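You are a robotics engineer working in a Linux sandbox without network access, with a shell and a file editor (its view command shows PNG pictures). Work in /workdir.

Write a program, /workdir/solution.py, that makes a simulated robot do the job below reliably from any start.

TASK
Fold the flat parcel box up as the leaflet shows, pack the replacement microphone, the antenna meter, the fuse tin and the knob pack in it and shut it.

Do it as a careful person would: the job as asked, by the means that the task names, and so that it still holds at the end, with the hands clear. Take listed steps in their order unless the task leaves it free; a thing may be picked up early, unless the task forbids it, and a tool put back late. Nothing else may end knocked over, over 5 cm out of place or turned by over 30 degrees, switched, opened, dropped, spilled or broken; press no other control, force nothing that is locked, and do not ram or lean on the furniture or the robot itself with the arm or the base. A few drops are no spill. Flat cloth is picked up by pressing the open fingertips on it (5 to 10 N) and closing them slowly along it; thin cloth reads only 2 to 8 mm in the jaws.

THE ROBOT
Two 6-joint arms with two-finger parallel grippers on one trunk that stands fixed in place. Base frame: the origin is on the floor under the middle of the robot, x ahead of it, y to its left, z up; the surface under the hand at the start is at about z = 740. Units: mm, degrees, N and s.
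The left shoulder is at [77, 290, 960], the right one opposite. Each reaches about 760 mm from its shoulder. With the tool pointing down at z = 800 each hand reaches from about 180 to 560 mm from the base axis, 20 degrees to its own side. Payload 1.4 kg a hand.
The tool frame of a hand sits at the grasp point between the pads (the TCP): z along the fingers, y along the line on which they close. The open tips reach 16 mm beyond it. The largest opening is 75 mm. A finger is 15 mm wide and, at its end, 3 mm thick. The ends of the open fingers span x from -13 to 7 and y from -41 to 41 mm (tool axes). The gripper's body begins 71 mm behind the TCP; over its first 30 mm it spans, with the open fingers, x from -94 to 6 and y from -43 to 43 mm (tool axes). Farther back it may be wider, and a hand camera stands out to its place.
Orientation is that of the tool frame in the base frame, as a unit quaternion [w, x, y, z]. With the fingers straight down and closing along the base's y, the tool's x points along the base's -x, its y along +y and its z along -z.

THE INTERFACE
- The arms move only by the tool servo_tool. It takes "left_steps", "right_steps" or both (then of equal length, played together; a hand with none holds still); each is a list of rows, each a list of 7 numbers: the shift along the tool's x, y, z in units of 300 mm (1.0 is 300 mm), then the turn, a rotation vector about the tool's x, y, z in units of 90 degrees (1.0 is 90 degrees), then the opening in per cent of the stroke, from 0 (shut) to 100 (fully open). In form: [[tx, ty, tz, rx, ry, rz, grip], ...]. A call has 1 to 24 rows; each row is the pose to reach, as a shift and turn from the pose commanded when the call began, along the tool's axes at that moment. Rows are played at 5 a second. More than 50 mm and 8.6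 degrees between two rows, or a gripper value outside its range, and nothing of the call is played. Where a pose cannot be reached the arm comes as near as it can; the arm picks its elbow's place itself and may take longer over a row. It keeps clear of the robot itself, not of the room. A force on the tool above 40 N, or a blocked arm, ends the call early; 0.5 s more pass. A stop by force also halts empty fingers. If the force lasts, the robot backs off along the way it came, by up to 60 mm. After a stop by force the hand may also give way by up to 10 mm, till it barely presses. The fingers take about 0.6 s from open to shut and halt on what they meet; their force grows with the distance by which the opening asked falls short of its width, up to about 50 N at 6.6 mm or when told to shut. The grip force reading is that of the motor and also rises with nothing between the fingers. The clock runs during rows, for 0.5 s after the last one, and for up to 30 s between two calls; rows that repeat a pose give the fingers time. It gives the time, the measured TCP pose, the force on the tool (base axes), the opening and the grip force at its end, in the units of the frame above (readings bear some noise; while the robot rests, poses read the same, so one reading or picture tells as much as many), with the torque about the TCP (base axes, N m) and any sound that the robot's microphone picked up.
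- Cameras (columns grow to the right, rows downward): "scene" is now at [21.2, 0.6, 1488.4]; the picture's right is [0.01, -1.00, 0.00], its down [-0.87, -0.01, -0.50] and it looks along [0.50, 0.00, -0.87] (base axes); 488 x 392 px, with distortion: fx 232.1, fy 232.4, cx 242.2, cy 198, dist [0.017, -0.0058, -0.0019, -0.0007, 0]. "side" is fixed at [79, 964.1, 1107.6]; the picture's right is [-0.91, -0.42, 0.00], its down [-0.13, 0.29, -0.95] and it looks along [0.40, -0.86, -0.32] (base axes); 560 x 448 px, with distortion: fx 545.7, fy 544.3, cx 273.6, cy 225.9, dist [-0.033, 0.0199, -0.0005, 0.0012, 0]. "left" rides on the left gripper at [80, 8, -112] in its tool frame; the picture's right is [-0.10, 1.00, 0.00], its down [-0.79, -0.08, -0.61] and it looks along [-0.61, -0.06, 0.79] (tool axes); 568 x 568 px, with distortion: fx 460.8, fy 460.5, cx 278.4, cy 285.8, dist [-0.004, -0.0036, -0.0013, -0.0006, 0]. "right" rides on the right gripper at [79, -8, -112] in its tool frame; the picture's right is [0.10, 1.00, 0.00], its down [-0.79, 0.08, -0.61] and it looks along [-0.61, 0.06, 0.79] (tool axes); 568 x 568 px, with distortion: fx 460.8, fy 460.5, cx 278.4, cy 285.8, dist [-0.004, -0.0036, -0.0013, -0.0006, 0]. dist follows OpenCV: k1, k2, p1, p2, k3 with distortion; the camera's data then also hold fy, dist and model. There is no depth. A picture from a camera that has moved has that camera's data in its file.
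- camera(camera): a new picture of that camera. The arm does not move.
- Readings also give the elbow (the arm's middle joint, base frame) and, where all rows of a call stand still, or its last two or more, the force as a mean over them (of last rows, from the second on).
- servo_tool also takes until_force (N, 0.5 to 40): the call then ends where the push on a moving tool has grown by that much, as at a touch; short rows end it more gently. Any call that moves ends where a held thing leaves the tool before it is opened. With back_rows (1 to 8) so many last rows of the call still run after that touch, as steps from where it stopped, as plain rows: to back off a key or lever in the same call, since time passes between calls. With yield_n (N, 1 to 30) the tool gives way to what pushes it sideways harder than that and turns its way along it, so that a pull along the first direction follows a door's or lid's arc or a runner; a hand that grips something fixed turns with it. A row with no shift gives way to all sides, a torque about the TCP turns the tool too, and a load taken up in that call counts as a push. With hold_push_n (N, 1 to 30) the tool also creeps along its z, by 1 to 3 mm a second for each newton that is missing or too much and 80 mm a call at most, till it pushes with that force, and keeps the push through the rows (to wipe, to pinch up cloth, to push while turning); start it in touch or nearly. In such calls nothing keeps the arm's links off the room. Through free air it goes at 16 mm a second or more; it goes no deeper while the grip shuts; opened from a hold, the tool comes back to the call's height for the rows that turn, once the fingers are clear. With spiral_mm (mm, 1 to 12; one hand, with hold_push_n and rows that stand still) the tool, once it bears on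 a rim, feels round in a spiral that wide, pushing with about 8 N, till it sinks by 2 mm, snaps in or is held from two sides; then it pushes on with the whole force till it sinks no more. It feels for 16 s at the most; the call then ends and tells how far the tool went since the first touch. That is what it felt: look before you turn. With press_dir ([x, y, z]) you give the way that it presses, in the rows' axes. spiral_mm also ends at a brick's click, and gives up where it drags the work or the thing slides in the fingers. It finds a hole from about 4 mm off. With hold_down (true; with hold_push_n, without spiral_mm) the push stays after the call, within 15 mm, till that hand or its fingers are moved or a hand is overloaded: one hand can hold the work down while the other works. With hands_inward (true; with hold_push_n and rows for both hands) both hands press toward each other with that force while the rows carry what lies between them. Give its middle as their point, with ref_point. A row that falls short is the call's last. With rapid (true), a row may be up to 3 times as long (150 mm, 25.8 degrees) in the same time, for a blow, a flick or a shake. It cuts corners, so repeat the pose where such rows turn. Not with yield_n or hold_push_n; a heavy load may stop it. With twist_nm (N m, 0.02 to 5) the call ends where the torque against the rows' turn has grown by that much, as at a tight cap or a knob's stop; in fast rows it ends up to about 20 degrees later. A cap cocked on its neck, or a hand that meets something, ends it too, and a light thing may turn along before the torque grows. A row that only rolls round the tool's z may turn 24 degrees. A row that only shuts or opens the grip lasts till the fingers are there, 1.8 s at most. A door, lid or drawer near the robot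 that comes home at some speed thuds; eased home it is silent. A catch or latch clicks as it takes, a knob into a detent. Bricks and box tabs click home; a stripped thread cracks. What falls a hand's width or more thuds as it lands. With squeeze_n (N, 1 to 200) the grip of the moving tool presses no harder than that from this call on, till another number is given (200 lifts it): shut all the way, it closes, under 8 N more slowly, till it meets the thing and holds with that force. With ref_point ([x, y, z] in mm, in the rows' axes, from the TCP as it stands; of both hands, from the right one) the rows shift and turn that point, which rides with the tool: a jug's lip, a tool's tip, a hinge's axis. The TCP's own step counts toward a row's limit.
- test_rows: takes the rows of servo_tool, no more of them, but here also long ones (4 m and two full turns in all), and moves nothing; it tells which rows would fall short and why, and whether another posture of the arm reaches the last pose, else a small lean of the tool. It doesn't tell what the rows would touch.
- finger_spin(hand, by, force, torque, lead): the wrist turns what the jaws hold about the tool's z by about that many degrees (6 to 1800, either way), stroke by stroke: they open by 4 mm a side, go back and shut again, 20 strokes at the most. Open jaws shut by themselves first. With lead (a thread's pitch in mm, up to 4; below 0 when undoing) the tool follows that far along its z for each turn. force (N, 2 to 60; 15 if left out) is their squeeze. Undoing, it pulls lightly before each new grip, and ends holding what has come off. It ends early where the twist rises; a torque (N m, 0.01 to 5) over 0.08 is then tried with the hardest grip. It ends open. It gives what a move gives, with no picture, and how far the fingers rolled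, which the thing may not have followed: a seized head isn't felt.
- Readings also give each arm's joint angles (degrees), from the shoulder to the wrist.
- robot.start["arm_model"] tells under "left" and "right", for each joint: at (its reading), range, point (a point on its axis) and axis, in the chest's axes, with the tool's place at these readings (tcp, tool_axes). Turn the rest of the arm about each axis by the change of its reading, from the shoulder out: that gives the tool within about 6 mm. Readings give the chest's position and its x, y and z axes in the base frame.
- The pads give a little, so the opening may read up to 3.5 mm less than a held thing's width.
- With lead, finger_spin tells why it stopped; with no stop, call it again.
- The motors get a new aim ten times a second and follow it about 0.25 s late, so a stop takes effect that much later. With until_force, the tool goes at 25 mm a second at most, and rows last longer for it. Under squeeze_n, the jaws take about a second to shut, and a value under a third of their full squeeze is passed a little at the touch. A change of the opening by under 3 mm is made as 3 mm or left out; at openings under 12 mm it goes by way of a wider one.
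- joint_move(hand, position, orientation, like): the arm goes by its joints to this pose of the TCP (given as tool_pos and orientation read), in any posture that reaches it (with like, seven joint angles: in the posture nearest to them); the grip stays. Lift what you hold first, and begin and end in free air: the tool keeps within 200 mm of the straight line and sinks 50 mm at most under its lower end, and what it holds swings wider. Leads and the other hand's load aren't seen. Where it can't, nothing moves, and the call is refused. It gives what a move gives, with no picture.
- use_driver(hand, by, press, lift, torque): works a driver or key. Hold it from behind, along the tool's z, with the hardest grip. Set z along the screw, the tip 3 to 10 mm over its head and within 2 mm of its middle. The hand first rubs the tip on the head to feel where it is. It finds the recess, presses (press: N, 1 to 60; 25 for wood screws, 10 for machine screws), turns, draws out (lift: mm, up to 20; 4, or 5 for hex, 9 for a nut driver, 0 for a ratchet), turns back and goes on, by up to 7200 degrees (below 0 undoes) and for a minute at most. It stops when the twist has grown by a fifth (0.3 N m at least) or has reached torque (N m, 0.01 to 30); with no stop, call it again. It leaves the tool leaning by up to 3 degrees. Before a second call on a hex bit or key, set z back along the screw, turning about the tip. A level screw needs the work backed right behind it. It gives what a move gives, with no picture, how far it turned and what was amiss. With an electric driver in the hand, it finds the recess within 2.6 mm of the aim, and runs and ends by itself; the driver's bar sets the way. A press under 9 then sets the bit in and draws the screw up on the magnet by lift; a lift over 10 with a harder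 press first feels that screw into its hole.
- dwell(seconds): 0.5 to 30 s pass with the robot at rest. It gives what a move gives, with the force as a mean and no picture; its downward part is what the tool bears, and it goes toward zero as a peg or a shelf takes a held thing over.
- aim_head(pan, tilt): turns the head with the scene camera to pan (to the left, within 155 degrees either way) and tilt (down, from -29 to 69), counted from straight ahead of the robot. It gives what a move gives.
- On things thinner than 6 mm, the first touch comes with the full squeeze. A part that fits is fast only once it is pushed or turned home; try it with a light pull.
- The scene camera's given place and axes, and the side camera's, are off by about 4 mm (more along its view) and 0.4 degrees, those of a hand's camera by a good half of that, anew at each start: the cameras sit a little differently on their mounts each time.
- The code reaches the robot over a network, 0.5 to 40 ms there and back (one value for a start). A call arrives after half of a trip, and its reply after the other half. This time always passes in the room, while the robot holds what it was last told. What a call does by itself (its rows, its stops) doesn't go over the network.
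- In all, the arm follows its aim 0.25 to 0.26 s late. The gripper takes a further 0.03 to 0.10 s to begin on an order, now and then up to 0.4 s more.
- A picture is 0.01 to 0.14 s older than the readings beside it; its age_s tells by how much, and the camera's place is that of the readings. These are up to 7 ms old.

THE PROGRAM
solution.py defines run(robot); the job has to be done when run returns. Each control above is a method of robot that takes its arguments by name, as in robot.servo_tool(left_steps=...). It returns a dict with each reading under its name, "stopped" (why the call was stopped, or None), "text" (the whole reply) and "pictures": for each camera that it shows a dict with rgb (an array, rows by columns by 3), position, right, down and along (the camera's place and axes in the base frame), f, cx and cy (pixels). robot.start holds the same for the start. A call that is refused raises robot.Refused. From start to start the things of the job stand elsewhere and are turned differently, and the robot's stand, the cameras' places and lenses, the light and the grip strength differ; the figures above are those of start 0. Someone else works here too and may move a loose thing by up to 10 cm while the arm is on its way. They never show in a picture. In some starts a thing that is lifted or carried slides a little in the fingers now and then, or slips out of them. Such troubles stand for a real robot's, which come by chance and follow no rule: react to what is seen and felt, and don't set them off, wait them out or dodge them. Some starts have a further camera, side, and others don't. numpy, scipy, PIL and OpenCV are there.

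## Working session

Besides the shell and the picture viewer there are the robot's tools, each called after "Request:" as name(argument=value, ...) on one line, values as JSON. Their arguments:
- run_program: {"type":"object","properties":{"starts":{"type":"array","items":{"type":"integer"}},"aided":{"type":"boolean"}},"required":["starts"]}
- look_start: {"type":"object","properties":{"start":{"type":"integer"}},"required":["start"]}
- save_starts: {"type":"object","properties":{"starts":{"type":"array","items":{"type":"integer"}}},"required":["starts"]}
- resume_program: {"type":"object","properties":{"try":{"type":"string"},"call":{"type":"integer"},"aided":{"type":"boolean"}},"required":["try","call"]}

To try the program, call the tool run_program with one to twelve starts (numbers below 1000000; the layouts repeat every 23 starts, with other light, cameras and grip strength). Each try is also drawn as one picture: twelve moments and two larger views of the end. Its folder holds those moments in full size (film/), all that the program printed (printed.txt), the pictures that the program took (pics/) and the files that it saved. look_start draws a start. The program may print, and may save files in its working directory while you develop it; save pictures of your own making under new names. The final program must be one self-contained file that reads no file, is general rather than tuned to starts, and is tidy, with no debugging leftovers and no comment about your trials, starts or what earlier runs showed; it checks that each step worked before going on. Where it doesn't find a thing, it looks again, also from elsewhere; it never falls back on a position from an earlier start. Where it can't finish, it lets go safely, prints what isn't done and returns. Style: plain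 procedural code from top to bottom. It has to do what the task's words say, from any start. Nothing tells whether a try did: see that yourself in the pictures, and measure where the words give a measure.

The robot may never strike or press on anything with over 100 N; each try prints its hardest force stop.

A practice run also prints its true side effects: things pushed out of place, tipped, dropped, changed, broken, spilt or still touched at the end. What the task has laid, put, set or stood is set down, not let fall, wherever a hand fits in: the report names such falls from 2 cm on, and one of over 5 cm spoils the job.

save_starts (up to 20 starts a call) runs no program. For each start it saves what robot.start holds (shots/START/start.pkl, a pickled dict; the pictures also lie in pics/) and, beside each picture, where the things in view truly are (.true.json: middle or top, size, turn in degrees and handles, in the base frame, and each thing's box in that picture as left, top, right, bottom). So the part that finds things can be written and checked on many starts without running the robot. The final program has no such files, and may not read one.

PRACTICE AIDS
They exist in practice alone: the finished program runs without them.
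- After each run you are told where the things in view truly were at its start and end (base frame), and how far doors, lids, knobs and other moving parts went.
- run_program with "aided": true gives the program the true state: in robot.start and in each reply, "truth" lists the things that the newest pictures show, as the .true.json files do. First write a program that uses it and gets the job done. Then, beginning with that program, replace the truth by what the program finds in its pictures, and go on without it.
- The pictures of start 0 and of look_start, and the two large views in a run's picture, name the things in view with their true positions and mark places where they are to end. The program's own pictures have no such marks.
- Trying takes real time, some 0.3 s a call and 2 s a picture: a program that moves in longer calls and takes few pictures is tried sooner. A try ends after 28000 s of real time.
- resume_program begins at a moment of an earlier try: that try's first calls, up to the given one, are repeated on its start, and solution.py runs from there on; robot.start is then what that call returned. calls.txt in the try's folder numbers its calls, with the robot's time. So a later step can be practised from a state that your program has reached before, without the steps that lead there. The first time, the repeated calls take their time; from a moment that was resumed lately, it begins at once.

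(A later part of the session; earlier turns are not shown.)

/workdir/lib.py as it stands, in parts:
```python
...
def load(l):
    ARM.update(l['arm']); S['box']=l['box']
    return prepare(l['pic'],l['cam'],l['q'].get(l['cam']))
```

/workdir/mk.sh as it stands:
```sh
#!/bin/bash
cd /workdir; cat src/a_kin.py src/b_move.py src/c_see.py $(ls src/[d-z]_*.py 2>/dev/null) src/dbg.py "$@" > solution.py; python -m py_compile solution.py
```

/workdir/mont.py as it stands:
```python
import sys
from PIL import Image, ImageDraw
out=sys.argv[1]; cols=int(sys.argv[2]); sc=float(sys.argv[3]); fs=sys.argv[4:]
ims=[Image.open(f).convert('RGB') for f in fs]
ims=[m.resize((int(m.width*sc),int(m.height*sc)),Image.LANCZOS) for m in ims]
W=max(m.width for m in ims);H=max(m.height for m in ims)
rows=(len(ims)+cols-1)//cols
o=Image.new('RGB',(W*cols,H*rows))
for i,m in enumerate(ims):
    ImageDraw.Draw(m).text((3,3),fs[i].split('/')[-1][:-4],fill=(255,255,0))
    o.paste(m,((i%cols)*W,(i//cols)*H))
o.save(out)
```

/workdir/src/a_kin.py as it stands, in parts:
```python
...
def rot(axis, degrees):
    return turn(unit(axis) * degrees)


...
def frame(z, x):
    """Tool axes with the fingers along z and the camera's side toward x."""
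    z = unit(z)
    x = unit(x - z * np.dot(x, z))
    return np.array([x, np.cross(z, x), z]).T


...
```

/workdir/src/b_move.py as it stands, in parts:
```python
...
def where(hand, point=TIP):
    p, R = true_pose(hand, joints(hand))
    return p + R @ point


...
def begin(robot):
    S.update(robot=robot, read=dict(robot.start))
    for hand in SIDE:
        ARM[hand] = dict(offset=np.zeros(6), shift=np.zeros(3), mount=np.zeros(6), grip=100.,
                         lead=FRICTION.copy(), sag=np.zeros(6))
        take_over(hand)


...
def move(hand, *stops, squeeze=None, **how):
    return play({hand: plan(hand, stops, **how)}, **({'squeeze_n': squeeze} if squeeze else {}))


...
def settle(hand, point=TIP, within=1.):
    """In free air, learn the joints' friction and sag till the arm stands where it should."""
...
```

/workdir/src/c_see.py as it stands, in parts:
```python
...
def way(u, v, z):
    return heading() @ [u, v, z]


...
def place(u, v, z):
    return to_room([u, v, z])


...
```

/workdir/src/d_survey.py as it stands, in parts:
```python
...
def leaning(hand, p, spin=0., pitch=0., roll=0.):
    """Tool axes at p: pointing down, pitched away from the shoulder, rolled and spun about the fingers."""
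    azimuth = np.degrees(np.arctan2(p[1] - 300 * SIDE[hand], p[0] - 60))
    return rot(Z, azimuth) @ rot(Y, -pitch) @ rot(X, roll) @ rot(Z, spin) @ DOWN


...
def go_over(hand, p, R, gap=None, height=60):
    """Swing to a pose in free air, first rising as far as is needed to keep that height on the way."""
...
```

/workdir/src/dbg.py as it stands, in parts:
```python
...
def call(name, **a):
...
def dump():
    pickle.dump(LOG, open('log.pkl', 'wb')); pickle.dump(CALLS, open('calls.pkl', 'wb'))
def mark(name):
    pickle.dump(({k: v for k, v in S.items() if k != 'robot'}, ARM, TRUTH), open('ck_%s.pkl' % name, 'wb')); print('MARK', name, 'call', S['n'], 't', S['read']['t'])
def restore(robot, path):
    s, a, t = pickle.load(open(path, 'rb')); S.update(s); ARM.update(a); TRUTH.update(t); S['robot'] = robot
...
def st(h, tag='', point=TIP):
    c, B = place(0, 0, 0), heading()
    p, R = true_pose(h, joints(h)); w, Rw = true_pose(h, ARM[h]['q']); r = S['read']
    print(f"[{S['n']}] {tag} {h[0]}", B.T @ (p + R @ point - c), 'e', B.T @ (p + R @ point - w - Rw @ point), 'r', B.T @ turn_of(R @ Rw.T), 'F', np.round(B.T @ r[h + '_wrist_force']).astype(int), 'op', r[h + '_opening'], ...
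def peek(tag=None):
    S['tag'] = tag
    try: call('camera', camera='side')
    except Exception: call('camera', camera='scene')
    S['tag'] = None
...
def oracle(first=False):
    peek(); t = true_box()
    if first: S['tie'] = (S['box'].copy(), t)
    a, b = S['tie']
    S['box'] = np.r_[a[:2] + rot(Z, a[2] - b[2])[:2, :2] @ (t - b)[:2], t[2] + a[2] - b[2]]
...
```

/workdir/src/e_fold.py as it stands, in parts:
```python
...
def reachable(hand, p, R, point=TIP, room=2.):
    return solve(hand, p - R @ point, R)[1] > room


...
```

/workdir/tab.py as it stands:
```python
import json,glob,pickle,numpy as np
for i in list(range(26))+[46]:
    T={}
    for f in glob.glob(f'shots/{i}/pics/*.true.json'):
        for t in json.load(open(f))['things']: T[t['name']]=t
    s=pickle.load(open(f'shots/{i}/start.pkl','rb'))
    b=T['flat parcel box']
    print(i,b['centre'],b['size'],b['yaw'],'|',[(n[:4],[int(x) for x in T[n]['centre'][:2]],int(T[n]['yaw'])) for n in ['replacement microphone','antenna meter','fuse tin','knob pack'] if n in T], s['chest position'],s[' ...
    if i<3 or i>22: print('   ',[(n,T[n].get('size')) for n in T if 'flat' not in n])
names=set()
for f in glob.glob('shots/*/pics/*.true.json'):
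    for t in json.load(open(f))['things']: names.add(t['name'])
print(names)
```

View /workdir/start0/pics/000_scene.png

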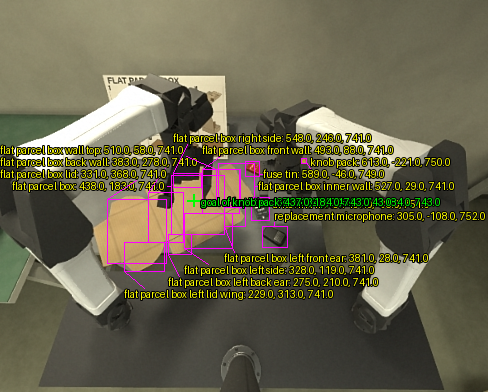

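```bash
cd /workdir && ls -t v | head -60; ls runs/017_start7 runs/017_start7/pics; cat runs/017_start7/printed.txt | head -120; python tab.py | head -40
```

```text
a.png
mosaic.png
b.png
runs/017_start7:
calls.pkl
calls.txt
ck_near.pkl
film
film.png
log.pkl
pics
printed.txt
solution.py

runs/017_start7/pics:
106_side.json
106_side.png
125_side.json
125_side.png
147_side.json
147_side.png
166_side.json
166_side.png
182_side.json
182_side.png
[90] hover l [-91.   19.6   9.8] e [-0.5 -0.4 -0.2] r [-0.   0.1  0. ] F [1 0 1] op 74.9 0.1  box [426, 161, 742] 6 0
[92] touch l [-92.6  20.2   5.1] e [-2.1  0.2  3.1] r [0.1 0.4 0. ] F [ 1  2 10] op 74.9 0.0  box [426, 161, 742] 6 0
[93] press l [-92.9  20.1   5. ] e [-2.4  0.1 -0.1] r [ 0.   0.5 -0.1] F [3 0 8] op 74.5 0.0  box [426, 161, 742] 6 0
[94] sq l [-99.   19.8   3.8] e [-5.6 -0.2 -1.2] r [0.2 1.4 0. ] F [-3  1 14] op 61.2 11.9  box [426, 161, 741] 6 0
[94] roll -2 est -2 l [-99.   19.8   3.8] e [-5.6 -0.2 -1.2] r [0.2 1.4 0. ] F [-3  1 14] op 61.2 11.9  box [426, 161, 741] 6 0
[95] roll 5 est 5 l [-98.3  19.2   3.7] e [-7.8 -0.8 -1.4] r [0.1 1.3 0. ] F [-5  1 13] op 61.2 10.5 LS=8 box [426, 161, 741] 6 0
[96] roll 13 est 13 l [-98.6  18.7   3.6] e [-7.9 -1.3 -1.5] r [ 0.2  1.1 -0.1] F [-5  0 13] op 60.9 8.6 LS=16 box [426, 161, 741] 6 0
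[97] roll 21 est 21 l [-98.2  18.8   3.8] e [-7.5 -1.2 -1.4] r [ 0.4  1.1 -0. ] F [-5  2 12] op 60.5 6.3 LS=24 box [426, 161, 741] 6 0
[98] roll 29 est 71 l [-99.7  17.7   3.7] e [-1.6 -2.3 -5.7] r [-0.3  0.2  0.2] F [-4  2 10] op 43.0 0.0 LS=5 box [427, 161, 741] 6 0
[99] roll 37 est 110 l [-101.3   15.8    4.2] e [ 0.4 -4.2 -9.5] r [-1.1 -0.4  0. ] F [-3  1  7] op 14.7 0.1 LS=5 box [425, 160, 741] 6 0
[100] back l [-102.6   16.3    3.7] e [-5.3 -3.7 -4.3] r [-0.8  1.3 -0.1] F [ 3 -2  9] op 0.0 10.4 LS=5 box [424, 159, 741] 6 0
[102] open l [-88.9  21.8   5.3] e [-2.4  1.8 -4.8] r [ 0.6  0.7 -0.1] F [ 3 -2 -1] op 19.9 0.1 LS=5 box [425, 160, 741] 6 0
[109] hover l [-90.5  21.6   8.8] e [ 0.   1.6 -1.2] r [0.3 0.1 0.1] F [-2  3  0] op 74.9 0.0 LS=5 box [425, 160, 741] 6 0
[111] touch l [-91.9  22.4   5. ] e [-1.4  2.4  3. ] r [ 0.8  0.3 -0.1] F [-1  1 10] op 74.5 0.0 LS=5 box [425, 160, 741] 6 0
[112] press l [-92.8  21.1   4.5] e [-2.3  1.1 -0.5] r [ 0.5  0.7 -0.7] F [3 0 6] op 74.5 0.1 LS=5 box [425, 160, 741] 6 0
[113] sq l [-97.7  20.7   3.8] e [-4.8  0.7 -1.1] r [ 0.7  1.2 -0.7] F [-4  0 14] op 61.9 9.1 LS=6 box [425, 160, 741] 6 0
[113] roll -2 est -2 l [-97.7  20.7   3.8] e [-4.8  0.7 -1.1] r [ 0.7  1.2 -0.7] F [-4  0 14] op 61.9 9.1 LS=6 box [425, 160, 741] 6 0
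[114] roll 5 est 5 l [-97.8  20.1   3.5] e [-7.3  0.1 -1.5] r [ 0.5  1.5 -0.8] F [-5  0 13] op 61.9 7.9 LS=14 box [425, 160, 741] 6 0
[115] roll 13 est 15 l [-99.1  19.6   3.9] e [-6.9 -0.4 -1.5] r [ 0.1  1.4 -0.7] F [-5  1 11] op 58.4 6.5 LS=22 box [426, 160, 741] 6 0
[116] roll 21 est 32 l [-99.7  19.2   4.1] e [-8.6 -0.8 -1.1] r [ 0.1  1.7 -0.5] F [-6  1 12] op 57.0 13.6 LS=30 box [426, 160, 741] 6 0
[117] roll 29 est 43 l [-99.   18.9   3.9] e [-8.5 -1.1 -1.1] r [-0.   1.8 -0.5] F [-6  1 12] op 57.0 12.8 LS=38 box [426, 160, 741] 6 0
[118] roll 37 est 54 l [-98.3  18.1   4.5] e [-7.8 -1.9 -0.5] r [-0.2  1.1 -0.5] F [-6  0 11] op 57.0 13.7 LS=46 box [426, 160, 741] 6 0
[119] back l [-99.5  19.1   4.7] e [-8.9 -0.9 -0.4] r [-0.4  2.3 -0.5] F [1 0 9] op 56.7 12.0 LS=32 box [426, 160, 741] 6 0
  NOTE 120 stopped in row 1 (left hand): the held thing left the tool; the commanded pose is now the measured one []
[121] open l [-85.9  19.    9.2] e [ 0.6 -1.  -0.9] r [-0.1 -0.2 -0.4] F [-1  1 -2] op 74.9 0.1 LS=19 box [430, 161, 742] 6 0
[126] hover l [-89.8  19.8  10.5] e [ 0.7 -0.2  0.5] r [-0.2 -0.2  0.1] F [ 0  0 -2] op 74.9 0.1 LS=19 box [430, 161, 742] 6 0
[128] touch l [-89.7  20.    5.7] e [ 0.8 -0.   3.7] r [ 0.2 -0.3  0.2] F [ 1 -1 10] op 74.9 0.0 LS=19 box [430, 161, 742] 6 0
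[129] press l [-90.1  19.5   5.5] e [ 0.4 -0.5 -0.2] r [ 0.1 -0.2  0.2] F [2 1 6] op 74.5 0.1 LS=19 box [430, 161, 742] 6 0
[130] sq l [-98.4  19.    3.9] e [-4.8 -1.  -1.7] r [ 0.2  1.1 -0.2] F [-4  0 12] op 57.4 7.1 LS=20 box [430, 161, 741] 6 0
[130] roll -2 est 11 l [-98.4  19.    3.9] e [-4.8 -1.  -1.7] r [ 0.2  1.1 -0.2] F [-4  0 12] op 57.4 7.1 LS=20 box [430, 161, 741] 6 0
[131] roll 5 est 23 l [-99.3  18.1   3.8] e [-7.7 -1.9 -2. ] r [-0.2  1.6 -0. ] F [-4  0 12] op 55.3 11.2 LS=28 box [430, 161, 741] 6 0
[132] roll 13 est 33 l [-99.1  18.    4. ] e [-8.4 -2.  -1.8] r [-0.2  1.3 -0. ] F [-4  0 11] op 54.9 8.6 LS=36 box [430, 161, 741] 6 0
[133] roll 21 est 44 l [-98.2  17.4   4. ] e [-7.6 -2.6 -1.8] r [-0.2  1.3 -0.1] F [-5  1 11] op 54.6 7.3 LS=45 box [430, 161, 741] 6 0
[134] roll 29 est 55 l [-99.5  16.9   5.5] e [-7.9 -3.1 -0.9] r [-0.4  1.6  0.1] F [-6  1 11] op 52.1 11.2 LS=54 box [430, 161, 741] 6 0
[135] roll 37 est 66 l [-98.1  17.    4.9] e [-7.6 -3.  -0.9] r [-0.3  1.4  0.1] F [-6  1 11] op 52.1 10.7 LS=61 box [430, 161, 741] 6 0
[136] back l [-99.   18.4   5.6] e [-8.5 -1.6 -0.1] r [-0.5  1.8  0.2] F [ 1 -1  9] op 52.1 10.7 LS=47 box [430, 161, 741] 6 0
  NOTE 137 stopped in row 1 (left hand): the held thing left the tool; the commanded pose is now the measured one []
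[138] open l [-87.8  21.    8.5] e [-1.3  1.  -2.3] r [0.3 0.2 0.3] F [ 1  1 -2] op 72.4 0.1 LS=28 box [437, 164, 742] 6 0
[141] hover l [-90.3  20.1   9.6] e [ 0.2  0.1 -0.4] r [-0.1 -0.3  0.3] F [ 2 -2 -2] op 72.4 0.0 LS=28 box [437, 164, 742] 6 0
[143] touch l [-91.7  20.    4.3] e [-1.2  0.   2.3] r [ 0.6 -0.6 -0.1] F [0 0 7] op 72.4 0.1 LS=28 box [437, 164, 741] 6 0
[144] press l [-92.7  20.1   3.8] e [-2.2  0.1 -0.5] r [ 0.5 -0.4 -0.1] F [ 0 -1  6] op 72.4 0.0 LS=28 box [437, 164, 741] 6 0
[145] sq l [-95.7  20.6   3.6] e [-3.4  0.6 -0.6] r [ 0.8  0.6 -0.2] F [-4  0 13] op 56.3 7.1 LS=28 box [437, 164, 741] 6 0
[145] roll 0 est 24 l [-95.7  20.6   3.6] e [-3.4  0.6 -0.6] r [ 0.8  0.6 -0.2] F [-4  0 13] op 56.3 7.1 LS=28 box [437, 164, 741] 6 0
[146] roll 8 est 34 l [-97.7  19.8   3.6] e [-5.7 -0.2 -0.9] r [ 0.4  0.8 -0.1] F [-4  1 12] op 53.2 5.5 LS=37 box [438, 164, 741] 6 0
[147] roll 16 est 45 l [-98.2  19.    3.5] e [-6.8 -1.  -1. ] r [ 0.2  1.2 -0.1] F [-5  0 12] op 51.4 11.1 LS=46 box [438, 164, 741] 6 0
[148] roll 24 est 56 l [-97.5  18.9   3.7] e [-6.7 -1.1 -0.6] r [0.1 1.2 0. ] F [-5  1 12] op 50.8 8.8 LS=54 box [438, 164, 741] 6 0
[149] roll 32 est 64 l [-96.9  18.1   3.8] e [-6.4 -1.9 -0.5] r [0.1 0.8 0. ] F [-5  2 11] op 50.8 7.2 LS=62 box [438, 164, 741] 6 0
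[150] back l [-98.9  18.9   4.3] e [-8.2 -1.1 -0.1] r [-0.1  1.5  0.2] F [ 1 -1 10] op 50.4 6.9 LS=48 box [438, 164, 741] 6 0
[152] open l [-86.5  21.9   7.5] e [-0.   1.9 -1.7] r [ 0.4 -0.   0.1] F [ 4 -2 -1] op 70.7 0.0 LS=30 box [445, 166, 742] 6 0
[154]  l [-121.5   16.8   97.7] e [ 6.6 -4.1 -0.1] r [-0.6 -1.6  0.3] F [-1  0 -2] op 70.7 0.0 LS=30 box [445, 166, 742] 6 0
MARK near call 154 t 199.6
0 [438.0, 183.0, 741.0] [193.0, 158.0, 3.0] 30.0 | [('repl', [305, -108], 149), ('ante', [409, -63], -72), ('fuse', [589, -46], -28), ('knob', [613, -221], -177)] [0.1, 0.0, 960.0] [0.5, 60.0]
    [('replacement microphone', [48.0, 78.0, 24.0]), ('antenna meter', [44.0, 86.0, 22.0]), ('fuse tin', [38.0, 58.0, 18.0]), ('knob pack', [40.0, 66.0, 20.0])]
1 [451.0, 212.0, 741.0] [193.0, 158.0, 3.0] 4.0 | [('repl', [436, -262], 78), ('ante', [297, -62], -165), ('fuse', [442, -186], -76), ('knob', [541, -87], 36)] [-0.2, 0.0, 959.9] [6.9, 62.3]
    [('replacement microphone', [48.0, 78.0, 24.0]), ('antenna meter', [44.0, 86.0, 22.0]), ('fuse tin', [38.0, 58.0, 18.0]), ('knob pack', [40.0, 66.0, 20.0])]
2 [496.0, 167.0, 741.0] [193.0, 158.0, 3.0] 7.0 | [('repl', [370, -126], 67), ('ante', [444, -260], -22), ('fuse', [599, -144], 44), ('knob', [346, -238], 154)] [0.1, 0.1, 959.8] [-5.1, 58.7]
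    [('replacement microphone', [48.0, 78.0, 24.0]), ('antenna meter', [44.0, 86.0, 22.0]), ('fuse tin', [38.0, 58.0, 18.0]), ('knob pack', [40.0, 66.0, 20.0])]
3 [463.0, 265.0, 741.0] [193.0, 158.0, 3.0] 30.0 | [('repl', [578, -190], -159), ('ante', [294, 49], -95), ('fuse', [435, -74], -24), ('knob', [554, -66], -92)] [-0.1, -0.0, 960.1] [19.2, 68.8]
4 [407.0, 180.0, 741.0] [193.0, 158.0, 3.0] -13.0 | [('repl', [300, -181], -126), ('ante', [312, -282], 77), ('fuse', [409, -209], 101), ('knob', [512, -138], 149)] [-0.2, -0.1, 960.1] [1.5, 64.0]
5 [450.0, 123.0, 741.0] [193.0, 158.0, 3.0] 3.0 | [('repl', [465, -310], 28), ('ante', [358, -221], 165), ('fuse', [505, -173], -74), ('knob', [313, -108], 176)] [-0.1, -0.1, 960.0] [5.8, 68.8]
6 [345.0, 142.0, 741.0] [193.0, 158.0, 3.0] 35.0 | [('repl', [289, -78], -84), ('ante', [350, -187], 59), ('fuse', [517, -87], 25), ('knob', [634, -25], -70)] [-0.0, -0.1, 959.9] [-1.2, 61.8]
7 [440.0, 136.0, 741.0] [193.0, 158.0, 3.0] 7.0 | [('repl', [419, -250], -96), ('ante', [541, -155], 112), ('fuse', [448, -146], 87), ('knob', [325, -83], -172)] [0.1, 0.1, 959.9] [-5.2, 60.5]
8 [482.0, 272.0, 741.0] [193.0, 158.0, 3.0] 7.0 | [('repl', [595, -14], 81), ('ante', [357, -163], 149), ('fuse', [638, -144], 132), ('knob', [505, -118], -72)] [0.1, 0.1, 960.0] [1.5, 67.1]
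9 [395.0, 96.0, 741.0] [193.0, 158.0, 3.0] 1.0 | [('repl', [210, -207], -85), ('ante', [361, -182], -97), ('fuse', [390, -312], -36), ('knob', [468, -173], 159)] [0.1, -0.1, 960.0] [-11.5, 62.0]
10 [393.0, 198.0, 741.0] [193.0, 158.0, 3.0] 11.0 | [('repl', [582, -169], 170), ('ante', [353, -225], 90), ('fuse', [458, -130], 138), ('knob', [464, -236], 13)] [-0.1, 0.2, 960.0] [-1.8, 56.7]
11 [356.0, 226.0, 741.0] [193.0, 158.0, 3.0] 2.0 | [('repl', [261, -29], 133), ('ante', [286, -146], -143), ('fuse', [421, -62], 86), ('knob', [507, -37], -170)] [0.0, 0.2, 959.8] [11.8, 65.6]
12 [361.0, 144.0, 741.0] [193.0, 158.0, 3.0] 7.0 | [('repl', [268, -166], -169), ('ante', [364, -201], 177), ('fuse', [603, -184], 133), ('knob', [491, -189], 86)] [-0.1, -0.0, 959.9] [3.7, 62.7]
13 [429.0, 348.0, 741.0] [193.0, 158.0, 3.0] 17.0 | [('repl', [309, 97], 22), ('ante', [335, -125], -153), ('fuse', [335, -30], 6), ('knob', [446, -101], 20)] [0.0, -0.0, 960.0] [2.9, 68.8]
14 [488.0, 291.0, 741.0] [193.0, 158.0, 3.0] 19.0 | [('repl', [410, -54], 62), ('ante', [684, -102], 68), ('fuse', [649, 29], -142), ('knob', [546, 7], -72)] [0.0, -0.1, 960.0] [23.2, 50.2]
15 [435.0, 202.0, 741.0] [193.0, 158.0, 3.0] 20.0 | [('repl', [411, -46], -102), ('ante', [361, -134], 118), ('fuse', [625, 15], -126), ('knob', [484, -162], -65)] [-0.0, 0.2, 960.0] [17.2, 68.8]
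16 [411.0, 192.0, 741.0] [193.0, 158.0, 3.0] -37.0 | [('repl', [301, -159], -1), ('ante', [329, -287], -22), ('fuse', [493, -176], 46), ('knob', [393, -62], 59)] [-0.0, -0.0, 960.0] [0.2, 63.0]
17 [407.0, 230.0, 741.0] [193.0, 158.0, 3.0] -30.0 | [('repl', [465, -120], -152), ('ante', [296, -94], -171), ('fuse', [469, -14], 136), ('knob', [585, -35], 68)] [0.1, -0.0, 960.0] [3.6, 63.9]
18 [472.0, 345.0, 741.0] [193.0, 158.0, 3.0] -17.0 | [('repl', [359, 34], 15), ('ante', [470, -102], -54), ('fuse', [608, 115], 3), ('knob', [456, 4], -49)] [-0.2, 0.1, 960.0] [11.4, 56.8]
19 [337.0, 122.0, 741.0] [193.0, 158.0, 3.0] -5.0 | [('repl', [326, -179], 104), ('ante', [265, -308], -165), ('fuse', [443, -199], 58), ('knob', [375, -291], 132)] [0.0, 0.1, 960.0] [-3.8, 57.8]
20 [494.0, 261.0, 741.0] [193.0, 158.0, 3.0] -17.0 | [('repl', [440, -13], 81), ('ante', [474, -101], -81), ('fuse', [622, 25], 106), ('knob', [598, -119], 22)] [0.1, 0.2, 960.0] [5.5, 60.2]
21 [363.0, 289.0, 741.0] [193.0, 158.0, 3.0] 24.0 | [('repl', [476, -76], -19), ('ante', [313, -100], -84), ('fuse', [411, 14], -178), ('knob', [494, -179], -142)] [0.1, -0.0, 959.8] [14.4, 60.2]
22 [443.0, 285.0, 741.0] [193.0, 158.0, 3.0] 8.0 | [('repl', [441, -45], 53), ('ante', [555, -88], 93), ('fuse', [555, 22], -171), ('knob', [627, 59], -15)] [-0.2, -0.1, 960.1] [10.4, 57.7]
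23 [438.0, 182.0, 741.0] [193.0, 158.0, 3.0] 30.0 | [('repl', [305, -108], 149), ('ante', [409, -63], -72), ('fuse', [589, -47], -28), ('knob', [613, -221], -177)] [0.1, 0.0, 960.1] [8.8, 62.8]
    [('replacement microphone', [48.0, 78.0, 24.0]), ('antenna meter', [44.0, 86.0, 22.0]), ('fuse tin', [38.0, 58.0, 18.0]), ('knob pack', [40.0, 66.0, 20.0])]
24 [451.0, 212.0, 741.0] [193.0, 158.0, 3.0] 4.0 | [('repl', [436, -262], 78), ('ante', [297, -62], -165), ('fuse', [442, -186], -76), ('knob', [541, -87], 36)] [-0.1, -0.0, 960.0] [-5.4, 61.9]
    [('replacement microphone', [48.0, 78.0, 24.0]), ('antenna meter', [44.0, 86.0, 22.0]), ('fuse tin', [38.0, 58.0, 18.0]), ('knob pack', [40.0, 66.0, 20.0])]
25 [496.0, 167.0, 741.0] [193.0, 158.0, 3.0] 7.0 | [('repl', [370, -126], 67), ('ante', [444, -260], -22), ('fuse', [599, -144], 44), ('knob', [346, -238], 154)] [0.1, 0.2, 959.9] [1.3, 59.8]
    [('replacement microphone', [48.0, 78.0, 24.0]), ('antenna meter', [44.0, 86.0, 22.0]), ('fuse tin', [38.0, 58.0, 18.0]), ('knob pack', [40.0, 66.0, 20.0])]
46 [438.0, 182.0, 741.0] [193.0, 158.0, 3.0] 30.0 | [('repl', [305, -108], 149), ('ante', [409, -63], -72), ('fuse', [589, -47], -28), ('knob', [613, -221], -177)] [0.0, -0.1, 959.9] [0.0, 60.1]
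    [('replacement microphone', [48.0, 78.0, 24.0]), ('antenna meter', [44.0, 86.0, 22.0]), ('fuse tin', [38.0, 58.0, 18.0]), ('knob pack', [40.0, 66.0, 20.0])]
{'flat parcel box right side', 'antenna meter', 'flat parcel box left back ear', 'flat parcel box left front ear', 'replacement microphone', 'flat parcel box left side', 'flat parcel box', 'knob pack', 'flat parcel box inner wall', 'fuse tin', 'flat parcel box right back ear', 'flat parcel box right lid wing', 'flat parcel box back wall', 'flat parcel box inside', 'flat parcel box front wall', 'flat parcel box left lid wing', 'flat parcel box wall top', 'flat parcel box lid', 'flat parcel box right front ear'}
```

```bash
cd /workdir && ls shots/7 shots/7/pics 2>/dev/null; python - <<'E'
import json,glob
f=sorted(glob.glob('/workdir/shots/7/**/*side.true.json',recursive=True)+glob.glob('/workdir/shots/7/**/*scene.true.json',recursive=True))
print(f)
d=json.load(open(f[0]))
for t in (d if isinstance(d,list) else d.get('things',d)): print(t)
E
```

```text
shots/7:
pics
start.pkl

shots/7/pics:
000_left.json
000_left.png
000_left.true.json
000_right.json
000_right.png
000_right.true.json
000_scene.json
000_scene.png
000_scene.true.json
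000_side.json
000_side.png
000_side.true.json
['/workdir/shots/7/pics/000_scene.true.json', '/workdir/shots/7/pics/000_side.true.json']
{'name': 'flat parcel box', 'centre': [440.0, 136.0, 741.0], 'size': [193.0, 158.0, 3.0], 'yaw': 7.0, 'tilt': 0, 'foot_top_z': [740.0, 743.0], 'box': [180, 181, 220, 226]}
{'name': 'replacement microphone', 'centre': [419.0, -250.0, 752.0], 'size': [48.0, 78.0, 24.0], 'yaw': -96.0, 'tilt': 0, 'foot_top_z': [740.0, 764.0], 'box': [282, 189, 293, 207]}
{'name': 'flat parcel box inside', 'top': [440.0, 138.0, 743.0], 'size': [166.0, 121.0], 'yaw': 7.0}
{'name': 'antenna meter', 'centre': [541.0, -155.0, 751.0], 'size': [44.0, 86.0, 22.0], 'yaw': 112.0, 'tilt': 0, 'foot_top_z': [740.0, 762.0], 'box': [254, 169, 270, 185]}
{'name': 'fuse tin', 'centre': [448.0, -146.0, 749.0], 'size': [38.0, 58.0, 18.0], 'yaw': 87.0, 'tilt': 0, 'foot_top_z': [740.0, 758.0], 'box': [258, 187, 268, 201]}
{'name': 'knob pack', 'centre': [325.0, -83.0, 750.0], 'size': [40.0, 66.0, 20.0], 'yaw': -172.0, 'tilt': 0, 'foot_top_z': [740.0, 760.0], 'box': [243, 214, 261, 228]}
{'name': 'flat parcel box left side', 'centre': [314.0, 121.0, 741.0], 'moves': 'turns', 'axis': [-0.12, 0.99, 0.0], 'pivot': [344.0, 125.0, 741.0], 'now': 0.0, 'shut_open': [90.0, 0.0], 'box': [182, 218, 222, 240]}
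{'name': 'flat parcel box left front ear', 'centre': [326.0, 17.0, 741.0], 'handles': [[341.0, -4.0, 741.0]], 'moves': 'turns', 'axis': [-0.99, -0.12, 0.0], 'pivot': [322.0, 46.0, 741.0], 'now': -0.0, 'shut_open': [90.0, 0.0], 'box': [219, 217, 236, 232]}
{'name': 'flat parcel box left back ear', 'centre': [302.0, 226.0, 741.0], 'handles': [[311.0, 249.0, 741.0]], 'moves': 'turns', 'axis': [0.99, 0.12, 0.0], 'pivot': [304.0, 196.0, 741.0], 'now': 0.0, 'shut_open': [90.0, 0.0], 'box': [167, 226, 184, 242]}
{'name': 'flat parcel box inner wall', 'centre': [461.0, -40.0, 741.0], 'handles': [[464.0, -62.0, 741.0]], 'moves': 'turns', 'axis': [-0.99, -0.12, 0.0], 'pivot': [457.0, -10.0, 741.0], 'now': -0.0, 'shut_open': [90.0, 0.0], 'box': [228, 177, 250, 214]}
{'name': 'flat parcel box front wall', 'centre': [453.0, 27.0, 741.0], 'moves': 'turns', 'axis': [-0.99, -0.12, 0.0], 'pivot': [449.0, 58.0, 741.0], 'now': -0.0, 'shut_open': [90.0, 0.0], 'box': [214, 178, 235, 218]}
{'name': 'flat parcel box back wall', 'centre': [427.0, 245.0, 741.0], 'moves': 'turns', 'axis': [0.99, 0.12, 0.0], 'pivot': [431.0, 215.0, 741.0], 'now': -0.0, 'shut_open': [90.0, 0.0], 'box': [166, 197, 182, 229]}
{'name': 'flat parcel box wall top', 'centre': [457.0, -7.0, 741.0], 'moves': 'turns', 'axis': [-0.99, -0.12, 0.0], 'pivot': [457.0, -3.0, 741.0], 'now': -0.0, 'shut_open': [90.0, 0.0], 'box': [227, 178, 237, 215]}
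{'name': 'flat parcel box left lid wing', 'centre': [300.0, 339.0, 741.0], 'handles': [[277.0, 351.0, 741.0]], 'moves': 'turns', 'axis': [-0.12, 0.99, 0.0], 'pivot': [324.0, 338.0, 741.0], 'now': 0.0, 'shut_open': [90.0, 0.0], 'box': [129, 228, 165, 247]}
{'name': 'flat parcel box right side', 'centre': [566.0, 151.0, 741.0], 'moves': 'turns', 'axis': [0.12, -0.99, 0.0], 'pivot': [536.0, 147.0, 741.0], 'now': -0.0, 'shut_open': [90.0, 0.0], 'box': [199, 170, 213, 183]}
{'name': 'flat parcel box lid', 'centre': [415.0, 349.0, 741.0], 'moves': 'turns', 'axis': [0.99, 0.12, 0.0], 'pivot': [424.0, 275.0, 741.0], 'now': 0.0, 'shut_open': [90.0, 0.0], 'box': [128, 191, 166, 235]}
```

```bash
cd /workdir && ls runs/003_start1/pics runs/004_start1/pics runs/005_start7/pics pics ck | head -100; sed -n 1,60p dev/e1.py
```

```text
ck:

pics:

runs/003_start1/pics:
000_left.json
000_left.png
000_right.json
000_right.png
000_scene.json
000_scene.png
000_side.json
000_side.png
003_scene.json
003_scene.png
005_right.json
005_right.png
006_side.json
006_side.png
007_left.json
007_left.png
011_left.json
011_left.png
012_side.json
012_side.png

runs/004_start1/pics:
000_left.json
000_left.png
000_right.json
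000_right.png
000_scene.json
000_scene.png
000_side.json
000_side.png
004_left.json
004_left.png
007_left.json
007_left.png
009_left.json
009_left.png
011_left.json
011_left.png
018_right.json
018_right.png
020_right.json
020_right.png
022_right.json
022_right.png
024_right.json
024_right.png

runs/005_start7/pics:
000_left.json
000_left.png
000_right.json
000_right.png
000_scene.json
000_scene.png
000_side.json
000_side.png
003_left.json
003_left.png
def run(robot):
    import os
    print(os.getcwd(), os.listdir('.'), os.path.exists('/workdir/dev/base.py'))
    init(robot)
    r=go('left',[300,330,1050],DOWN@np.eye(3))
    print(r['text']); print(r.keys()); print(r['pictures'].keys())
    r=go('right',[330,-200,1000],DOWN)
    print(r['text'])
    r=robot.camera(camera='scene'); print(r['text'])
    # leaflet
    R=rot(Z,30)@rot(Y,-25)@DOWN
    r=go('right',[470,30,1050],R)
    print(r['text'])
    r=robot.camera(camera='right');r=robot.camera(camera='side');r=robot.camera(camera='left')
    r=go('right',[330,-200,1000],DOWN)
    R=rot(Z,0)@rot(Y,20)@DOWN
    r=go('left',[330,200,950],R)
    print(r['text'])
    r=robot.camera(camera='left');r=robot.camera(camera='side')
```

View /workdir/runs/017_start7/film.png

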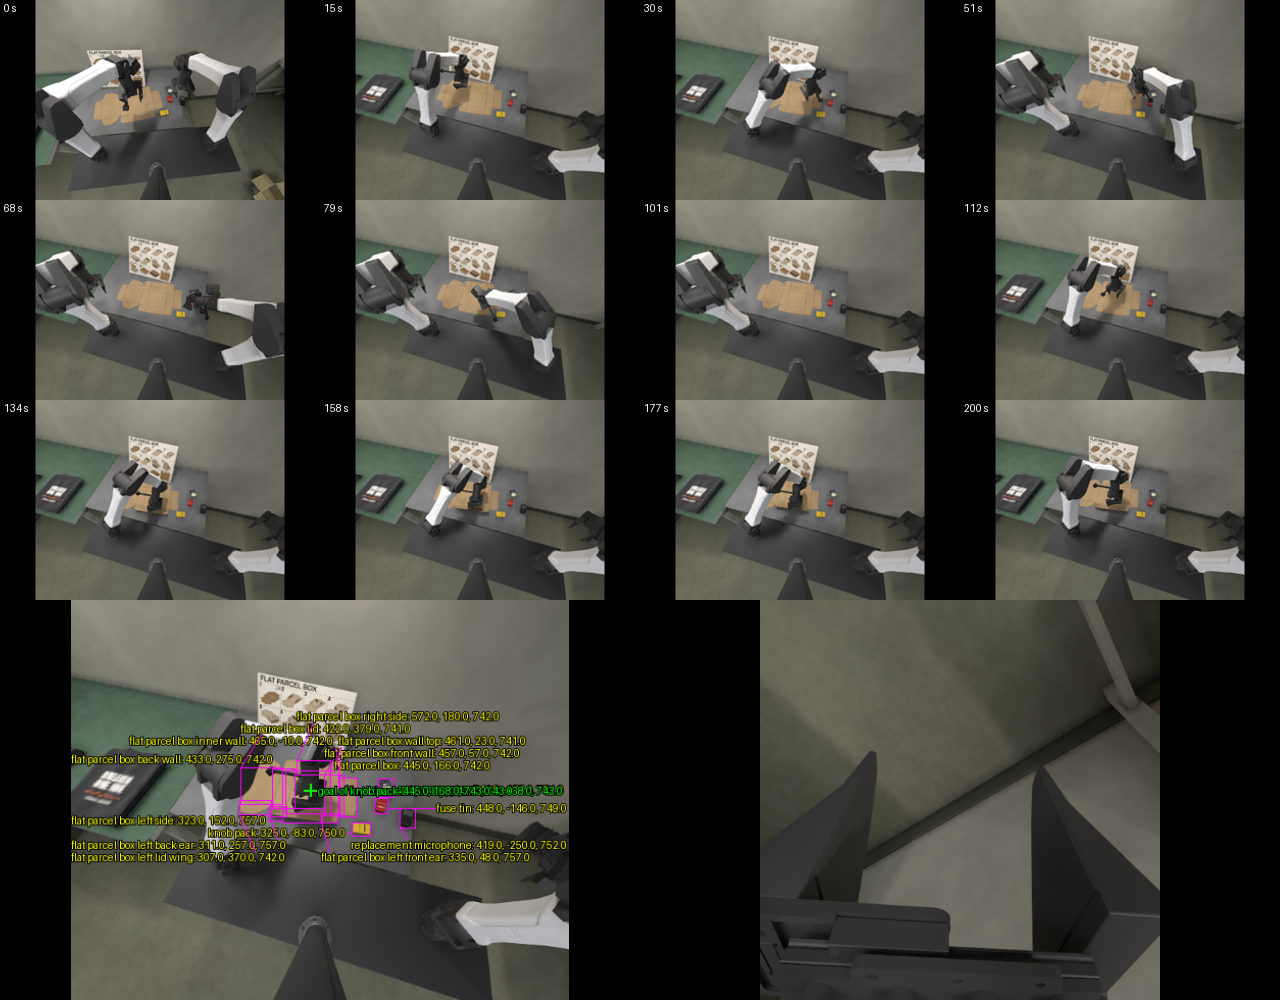

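```bash
cd /workdir && python mont.py v/a.png 4 0.5 runs/003_start1/pics/005_right.png runs/003_start1/pics/007_left.png runs/004_start1/pics/004_left.png runs/004_start1/pics/007_left.png runs/004_start1/pics/009_left.png runs/004_start1/pics/011_left.png runs/004_start1/pics/018_right.png runs/004_start1/pics/020_right.png
```

```text
(no output)
```

View /workdir/v/a.png

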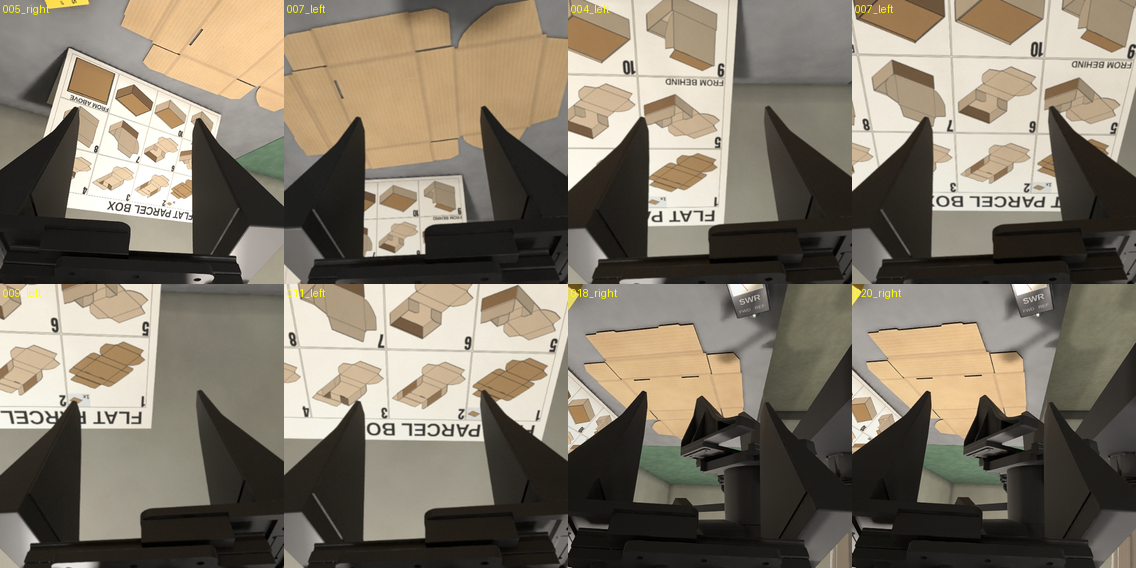

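```bash
cd /workdir && python - <<'E'
from PIL import Image
a=Image.open('runs/004_start1/pics/007_left.png').rotate(180).crop((50,100,568,568)).resize((777,702),Image.LANCZOS)
b=Image.open('runs/003_start1/pics/005_right.png').rotate(180+-20,resample=Image.BICUBIC).crop((110,120,500,480)).resize((760,702),Image.LANCZOS)
o=Image.new('RGB',(1537,702)); o.paste(a,(0,0)); o.paste(b,(777,0)); o.save('v/a.png')
E
```

```text
(no output)
```

View /workdir/v/a.png

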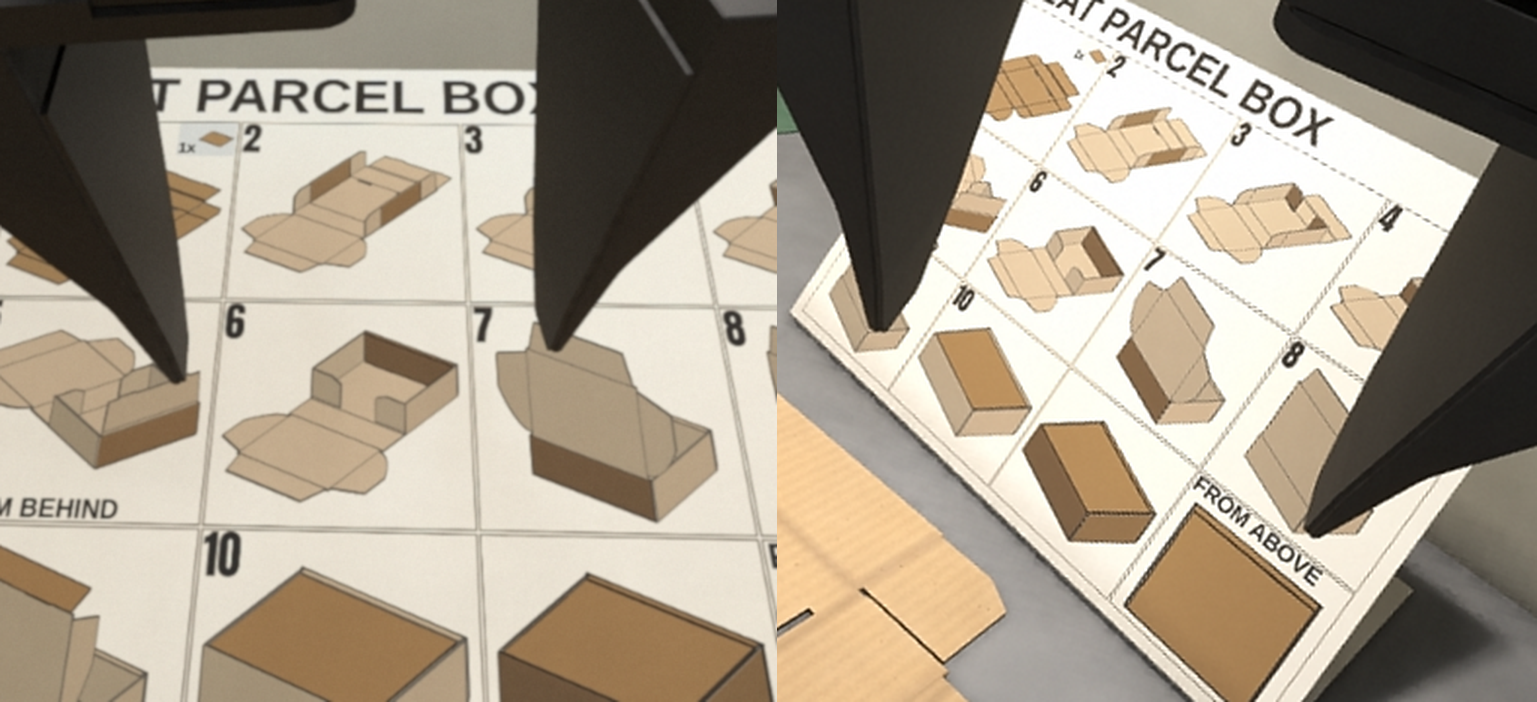

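```bash
cd /workdir && cat > dev/x5.py <<'E'
def hold(hand, p, press=12):
    for pitch in range(0, 41, 5):
        R = leaning(hand, p, 0, pitch)
        if reachable(hand, p + 60 * Z, R, room=6) and reachable(hand, p - 10 * Z, R, room=8): break
    print('pitch', pitch)
    go_over(hand, p + 60 * Z, R, 75)
    move(hand, (p + 12 * Z, R)); settle(hand)
    move(hand, (p + 3 * Z, R), step=4)
    move(hand, (None, None), force=(0, 0, -press), rest=2)
def run(robot):
    begin(robot); restore(robot, '/workdir/runs/017_start7/ck_near.pkl')
    oracle()
    hold('right', place(30, -150, 0)); st('right', 'hold')
    h = 'left'; out = way(-1, 0, 0); O = place(-96.5, 20, 1.5); R0 = frame(-Z, way(0, 1, 0)); ax = np.cross(out, Z)
    def at(phi, rho, lean): return O + rho * (out * np.cos(np.radians(phi)) + Z * np.sin(np.radians(phi))), rot(ax, -lean) @ R0
    p, R = at(5, 72, 25)
    move(h, (p + 60 * Z, R), gap=0, squeeze=30); move(h, (p, R), step=15); settle(h); st(h, 'start')
    for phi, rho, lean in ((15, 55, 25), (30, 45, 25), (50, 45, 20), (70, 45, 15), (85, 45, 10)):
        move(h, at(phi, rho, lean), step=6); st(h, phi)
    last = 85
    for goal, wait in ((85, 0), (85, 10), (110, 0), (130, 0), (130, 10), (150, 0), (165, 0)):
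        move(h, *[at(a, 45, 10) for a in np.linspace(last, goal, 6)], step=6, rest=1); st(h, 'push %d' % goal)
        if wait: call('dwell', seconds=wait); st(h, 'waited')
        if goal == 150: peek()
        last = max(30, goal * .6 - 40)
        move(h, *[at(a, 45, 10) for a in np.linspace(goal, last, 8)], step=10, rest=1); st(h, '   rest')
    call('dwell', seconds=15); st(h, 'later')
    move(h, (where(h) + 70 * Z, None)); st('right'); oracle()
    mark('near'); dump()
E
./mk.sh dev/x5.py
```

```text
(no output)
```

Request:
resume_program(try="017_start7", call=154, aided=true)

```text
start 7: the program ran to its end; ended at 309 s after 42 calls; force stops 0; side effects: pz box front is still touched; pz box inner is still touched; picture: runs/018_start7/film.png
truly, at the start (base frame, mm): flat parcel box middle [440.0, 136.0, 741.0], turned 7.0 degrees; replacement microphone middle [419.0, -250.0, 752.0], turned -96.0 degrees; flat parcel box inside top [440.0, 138.0, 743.0], turned 7.0 degrees; antenna meter middle [541.0, -155.0, 751.0], turned 112.0 degrees; fuse tin middle [448.0, -146.0, 749.0], turned 87.0 degrees; knob pack middle [325.0, -83.0, 750.0], turned -172.0 degrees; flat parcel box left side middle [314.0, 121.0, 741.0], turned to 0.0 degrees (shut 90.0, open 0.0); flat parcel box left front ear middle [326.0, 17.0, 741.0], turned to -0.0 degrees (shut 90.0, open 0.0); flat parcel box left back ear middle [302.0, 226.0, 741.0], turned to 0.0 degrees (shut 90.0, open 0.0); flat parcel box inner wall middle [461.0, -40.0, 741.0], turned to -0.0 degrees (shut 90.0, open 0.0); flat parcel box front wall middle [453.0, 27.0, 741.0], turned to -0.0 degrees (shut 90.0, open 0.0); flat parcel box back wall middle [427.0, 245.0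, 741.0], turned to -0.0 degrees (shut 90.0, open 0.0); flat parcel box wall top middle [457.0, -7.0, 741.0], turned to -0.0 degrees (shut 90.0, open 0.0); flat parcel box left lid wing middle [300.0, 339.0, 741.0], turned to 0.0 degrees (shut 90.0, open 0.0); flat parcel box right side middle [566.0, 151.0, 741.0], turned to -0.0 degrees (shut 90.0, open 0.0); flat parcel box lid middle [415.0, 349.0, 741.0], turned to 0.0 degrees (shut 90.0, open 0.0)
truly, at the end (base frame, mm): flat parcel box middle [446.0, 166.0, 742.0], turned 6.0 degrees; replacement microphone middle [419.0, -250.0, 752.0], turned -96.0 degrees; flat parcel box inside top [445.0, 168.0, 743.0], turned 6.0 degrees; antenna meter middle [541.0, -155.0, 751.0], turned 112.0 degrees; fuse tin middle [448.0, -146.0, 749.0], turned 87.0 degrees; knob pack middle [325.0, -83.0, 750.0], turned -172.0 degrees; flat parcel box wall top middle [461.0, 23.0, 741.0], turned to -0.0 degrees (shut 90.0, open 0.0); flat parcel box inner wall middle [465.0, -10.0, 741.0], turned to 0.0 degrees (shut 90.0, open 0.0); flat parcel box front wall middle [458.0, 57.0, 741.0], turned to -0.0 degrees (shut 90.0, open 0.0); flat parcel box left side middle [344.0, 155.0, 772.0], turned to 79.4 degrees (shut 90.0, open 0.0); flat parcel box right front ear middle [583.0, 75.0, 742.0], turned to 0.2 degrees (shut 90.0, open 0.0); flat parcel box left back ear middle [332.0, 260.0, 771.0], turned to -1.2 degrees (shut 90.0, open 0.0); flat parcel box left front ear middle [355.0, 50.0, 771.0], turned to -1.1 degrees (shut 90.0, open 0.0); flat parcel box right side middle [572.0, 180.0, 742.0], turned to 0.4 degrees (shut 90.0, open 0.0); flat parcel box back wall middle [434.0, 275.0, 742.0], turned to 0.0 degrees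 (shut 90.0, open 0.0); flat parcel box left lid wing middle [307.0, 370.0, 742.0], turned to 0.2 degrees (shut 90.0, open 0.0)
truly, parts that move: flat parcel box left side turns from 90 (shut) to 0 (open) degrees: 0 at the start, 0 to 140.3 on the way, 79.4 at the end; flat parcel box left front ear turns from 90 (shut) to 0 (open) degrees: -0 at the start, -6.5 to -0 on the way, -1.1 at the end; flat parcel box left back ear turns from 90 (shut) to 0 (open) degrees: 0 at the start, -6.1 to 0.1 on the way, -1.2 at the end; flat parcel box inner wall turns from 90 (shut) to 0 (open) degrees: -0 at the start, -0 to 0.1 on the way, 0 at the end; flat parcel box front wall turns from 90 (shut) to 0 (open) degrees: -0 at the start, -0 to 0.2 on the way, -0 at the end; flat parcel box back wall turns from 90 (shut) to 0 (open) degrees: -0 at the start, -0.1 to 0.1 on the way, 0 at the end; flat parcel box wall top turns from 90 (shut) to 0 (open) degrees: -0 at the start, -0 to 0.1 on the way, -0 at the end; flat parcel box left lid wing turns from 90 (shut) to 0 (open) degrees: 0 at the start, 0 to 0.2 on the way, 0.2 at the end
  0] op 0.0 15.5 LS=77 box [445, 166, 742] 6 0
[177] push 85 l [-113.7   19.8   43.3] e [-13.3  -0.2  -3. ] r [-0.4  2.3 -0. ] F [-5  1  0] op 0.0 16.4 LS=76 box [445, 166, 742] 6 0
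[178]    rest l [-145.2   21.6   24.1] e [-9.7  1.6  0.1] r [-0.1  2.3 -0.1] F [-2 -1  3] op 0.0 16.1 LS=41 box [445, 166, 741] 6 0
[179] push 85 l [-114.8   20.4   42.9] e [-14.4   0.4  -3.4] r [-0.1  2.5  0. ] F [-5  1  0] op 0.0 16.1 LS=75 box [445, 166, 742] 6 0
[180] waited l [-114.    20.5   43.1] e [-13.6   0.5  -3.3] r [-0.1  2.8 -0. ] F [-6  0  0] op 0.0 16.2 LS=76 box [445, 166, 742] 6 0
[181]    rest l [-144.6   21.    25.3] e [-9.1  1.   1.3] r [ 0.5  2.  -0.4] F [-2 -1  3] op 0.0 16.3 LS=43 box [445, 166, 741] 6 0
[182] push 110 l [-97.7  20.4  43. ] e [-16.6   0.4  -0.8] r [ 0.   2.8 -0. ] F [-6  1  3] op 0.0 15.5 LS=92 box [445, 166, 741] 6 0
[183]    rest l [-139.5   23.    25.2] e [-4.   3.   1.2] r [ 0.4  0.9 -0.2] F [0 0 2] op 0.0 15.3 LS=49 box [445, 166, 741] 6 0
[184] push 130 l [-85.3  22.5  35.5] e [-17.7   2.5  -0.5] r [0.5 3.4 0.4] F [-6  1  3] op 0.0 15.6 LS=111 box [445, 166, 741] 6 0
[185]    rest l [-131.9   22.1   29.9] e [0.1 2.1 0.7] r [0.3 0.3 0. ] F [1 0 2] op 0.0 15.1 LS=58 box [445, 166, 742] 6 0
[186] push 130 l [-80.4  21.8  36.5] e [-12.8   1.8   0.6] r [0.5 2.5 0.1] F [-5  1  3] op 0.0 16.0 LS=118 box [445, 166, 741] 6 0
[187] waited l [-79.4  21.8  36.1] e [-11.8   1.8   0.1] r [0.5 2.5 0.1] F [-4  1  2] op 0.0 15.8 LS=120 box [446, 166, 741] 6 0
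[188]    rest l [-131.    21.6   29.1] e [ 1.   1.6 -0.1] r [0.2 0.1 0.1] F [1 0 1] op 0.0 15.8 LS=70 box [446, 166, 742] 6 0
[189] push 150 l [-72.5  22.8  26.9] e [-15.    2.8   2.9] r [0.6 2.3 0.3] F [-7  1  6] op 0.0 15.9 LBE=-1 LFE=-1 LS=136 box [446, 166, 741] 6 0
[191]    rest l [-124.4   21.6   34.5] e [ 1.   1.6 -1.5] r [0.3 0.3 0. ] F [ 2 -1 -2] op 0.0 16.5 LBE=-1 LFE=-1 LS=75 box [446, 166, 742] 6 0
[192] push 165 l [-68.   22.2  27. ] e [-14.9   2.2  13.9] r [1.1 2.4 0.5] F [-9  1 14] op 0.0 16.1 LBE=-6 LFE=-6 LS=140 box [446, 166, 741] 6 0
[193]    rest l [-118.6   22.3   38.7] e [ 1.1  2.3 -1.4] r [0.3 0.2 0.2] F [ 2 -3 -1] op 0.0 16.1 LBE=-1 LFE=-1 LS=79 box [446, 166, 742] 6 0
[194] later l [-119.8   21.9   38.5] e [-0.1  1.9 -1.6] r [0.3 0.2 0.1] F [ 1 -1 -1] op 0.0 16.4 LBE=-1 LFE=-1 LS=79 box [446, 166, 742] 6 0
[195]  r [  34.1 -144.7    1.4] e [ 4.1  5.3 -1.6] r [ 1.1 -0.8  0.1] F [-1 -1 18] op 74.9 0.1 LBE=-1 LFE=-1 LS=79 box [446, 166, 742] 6 0
MARK near call 196 t 309.4
```

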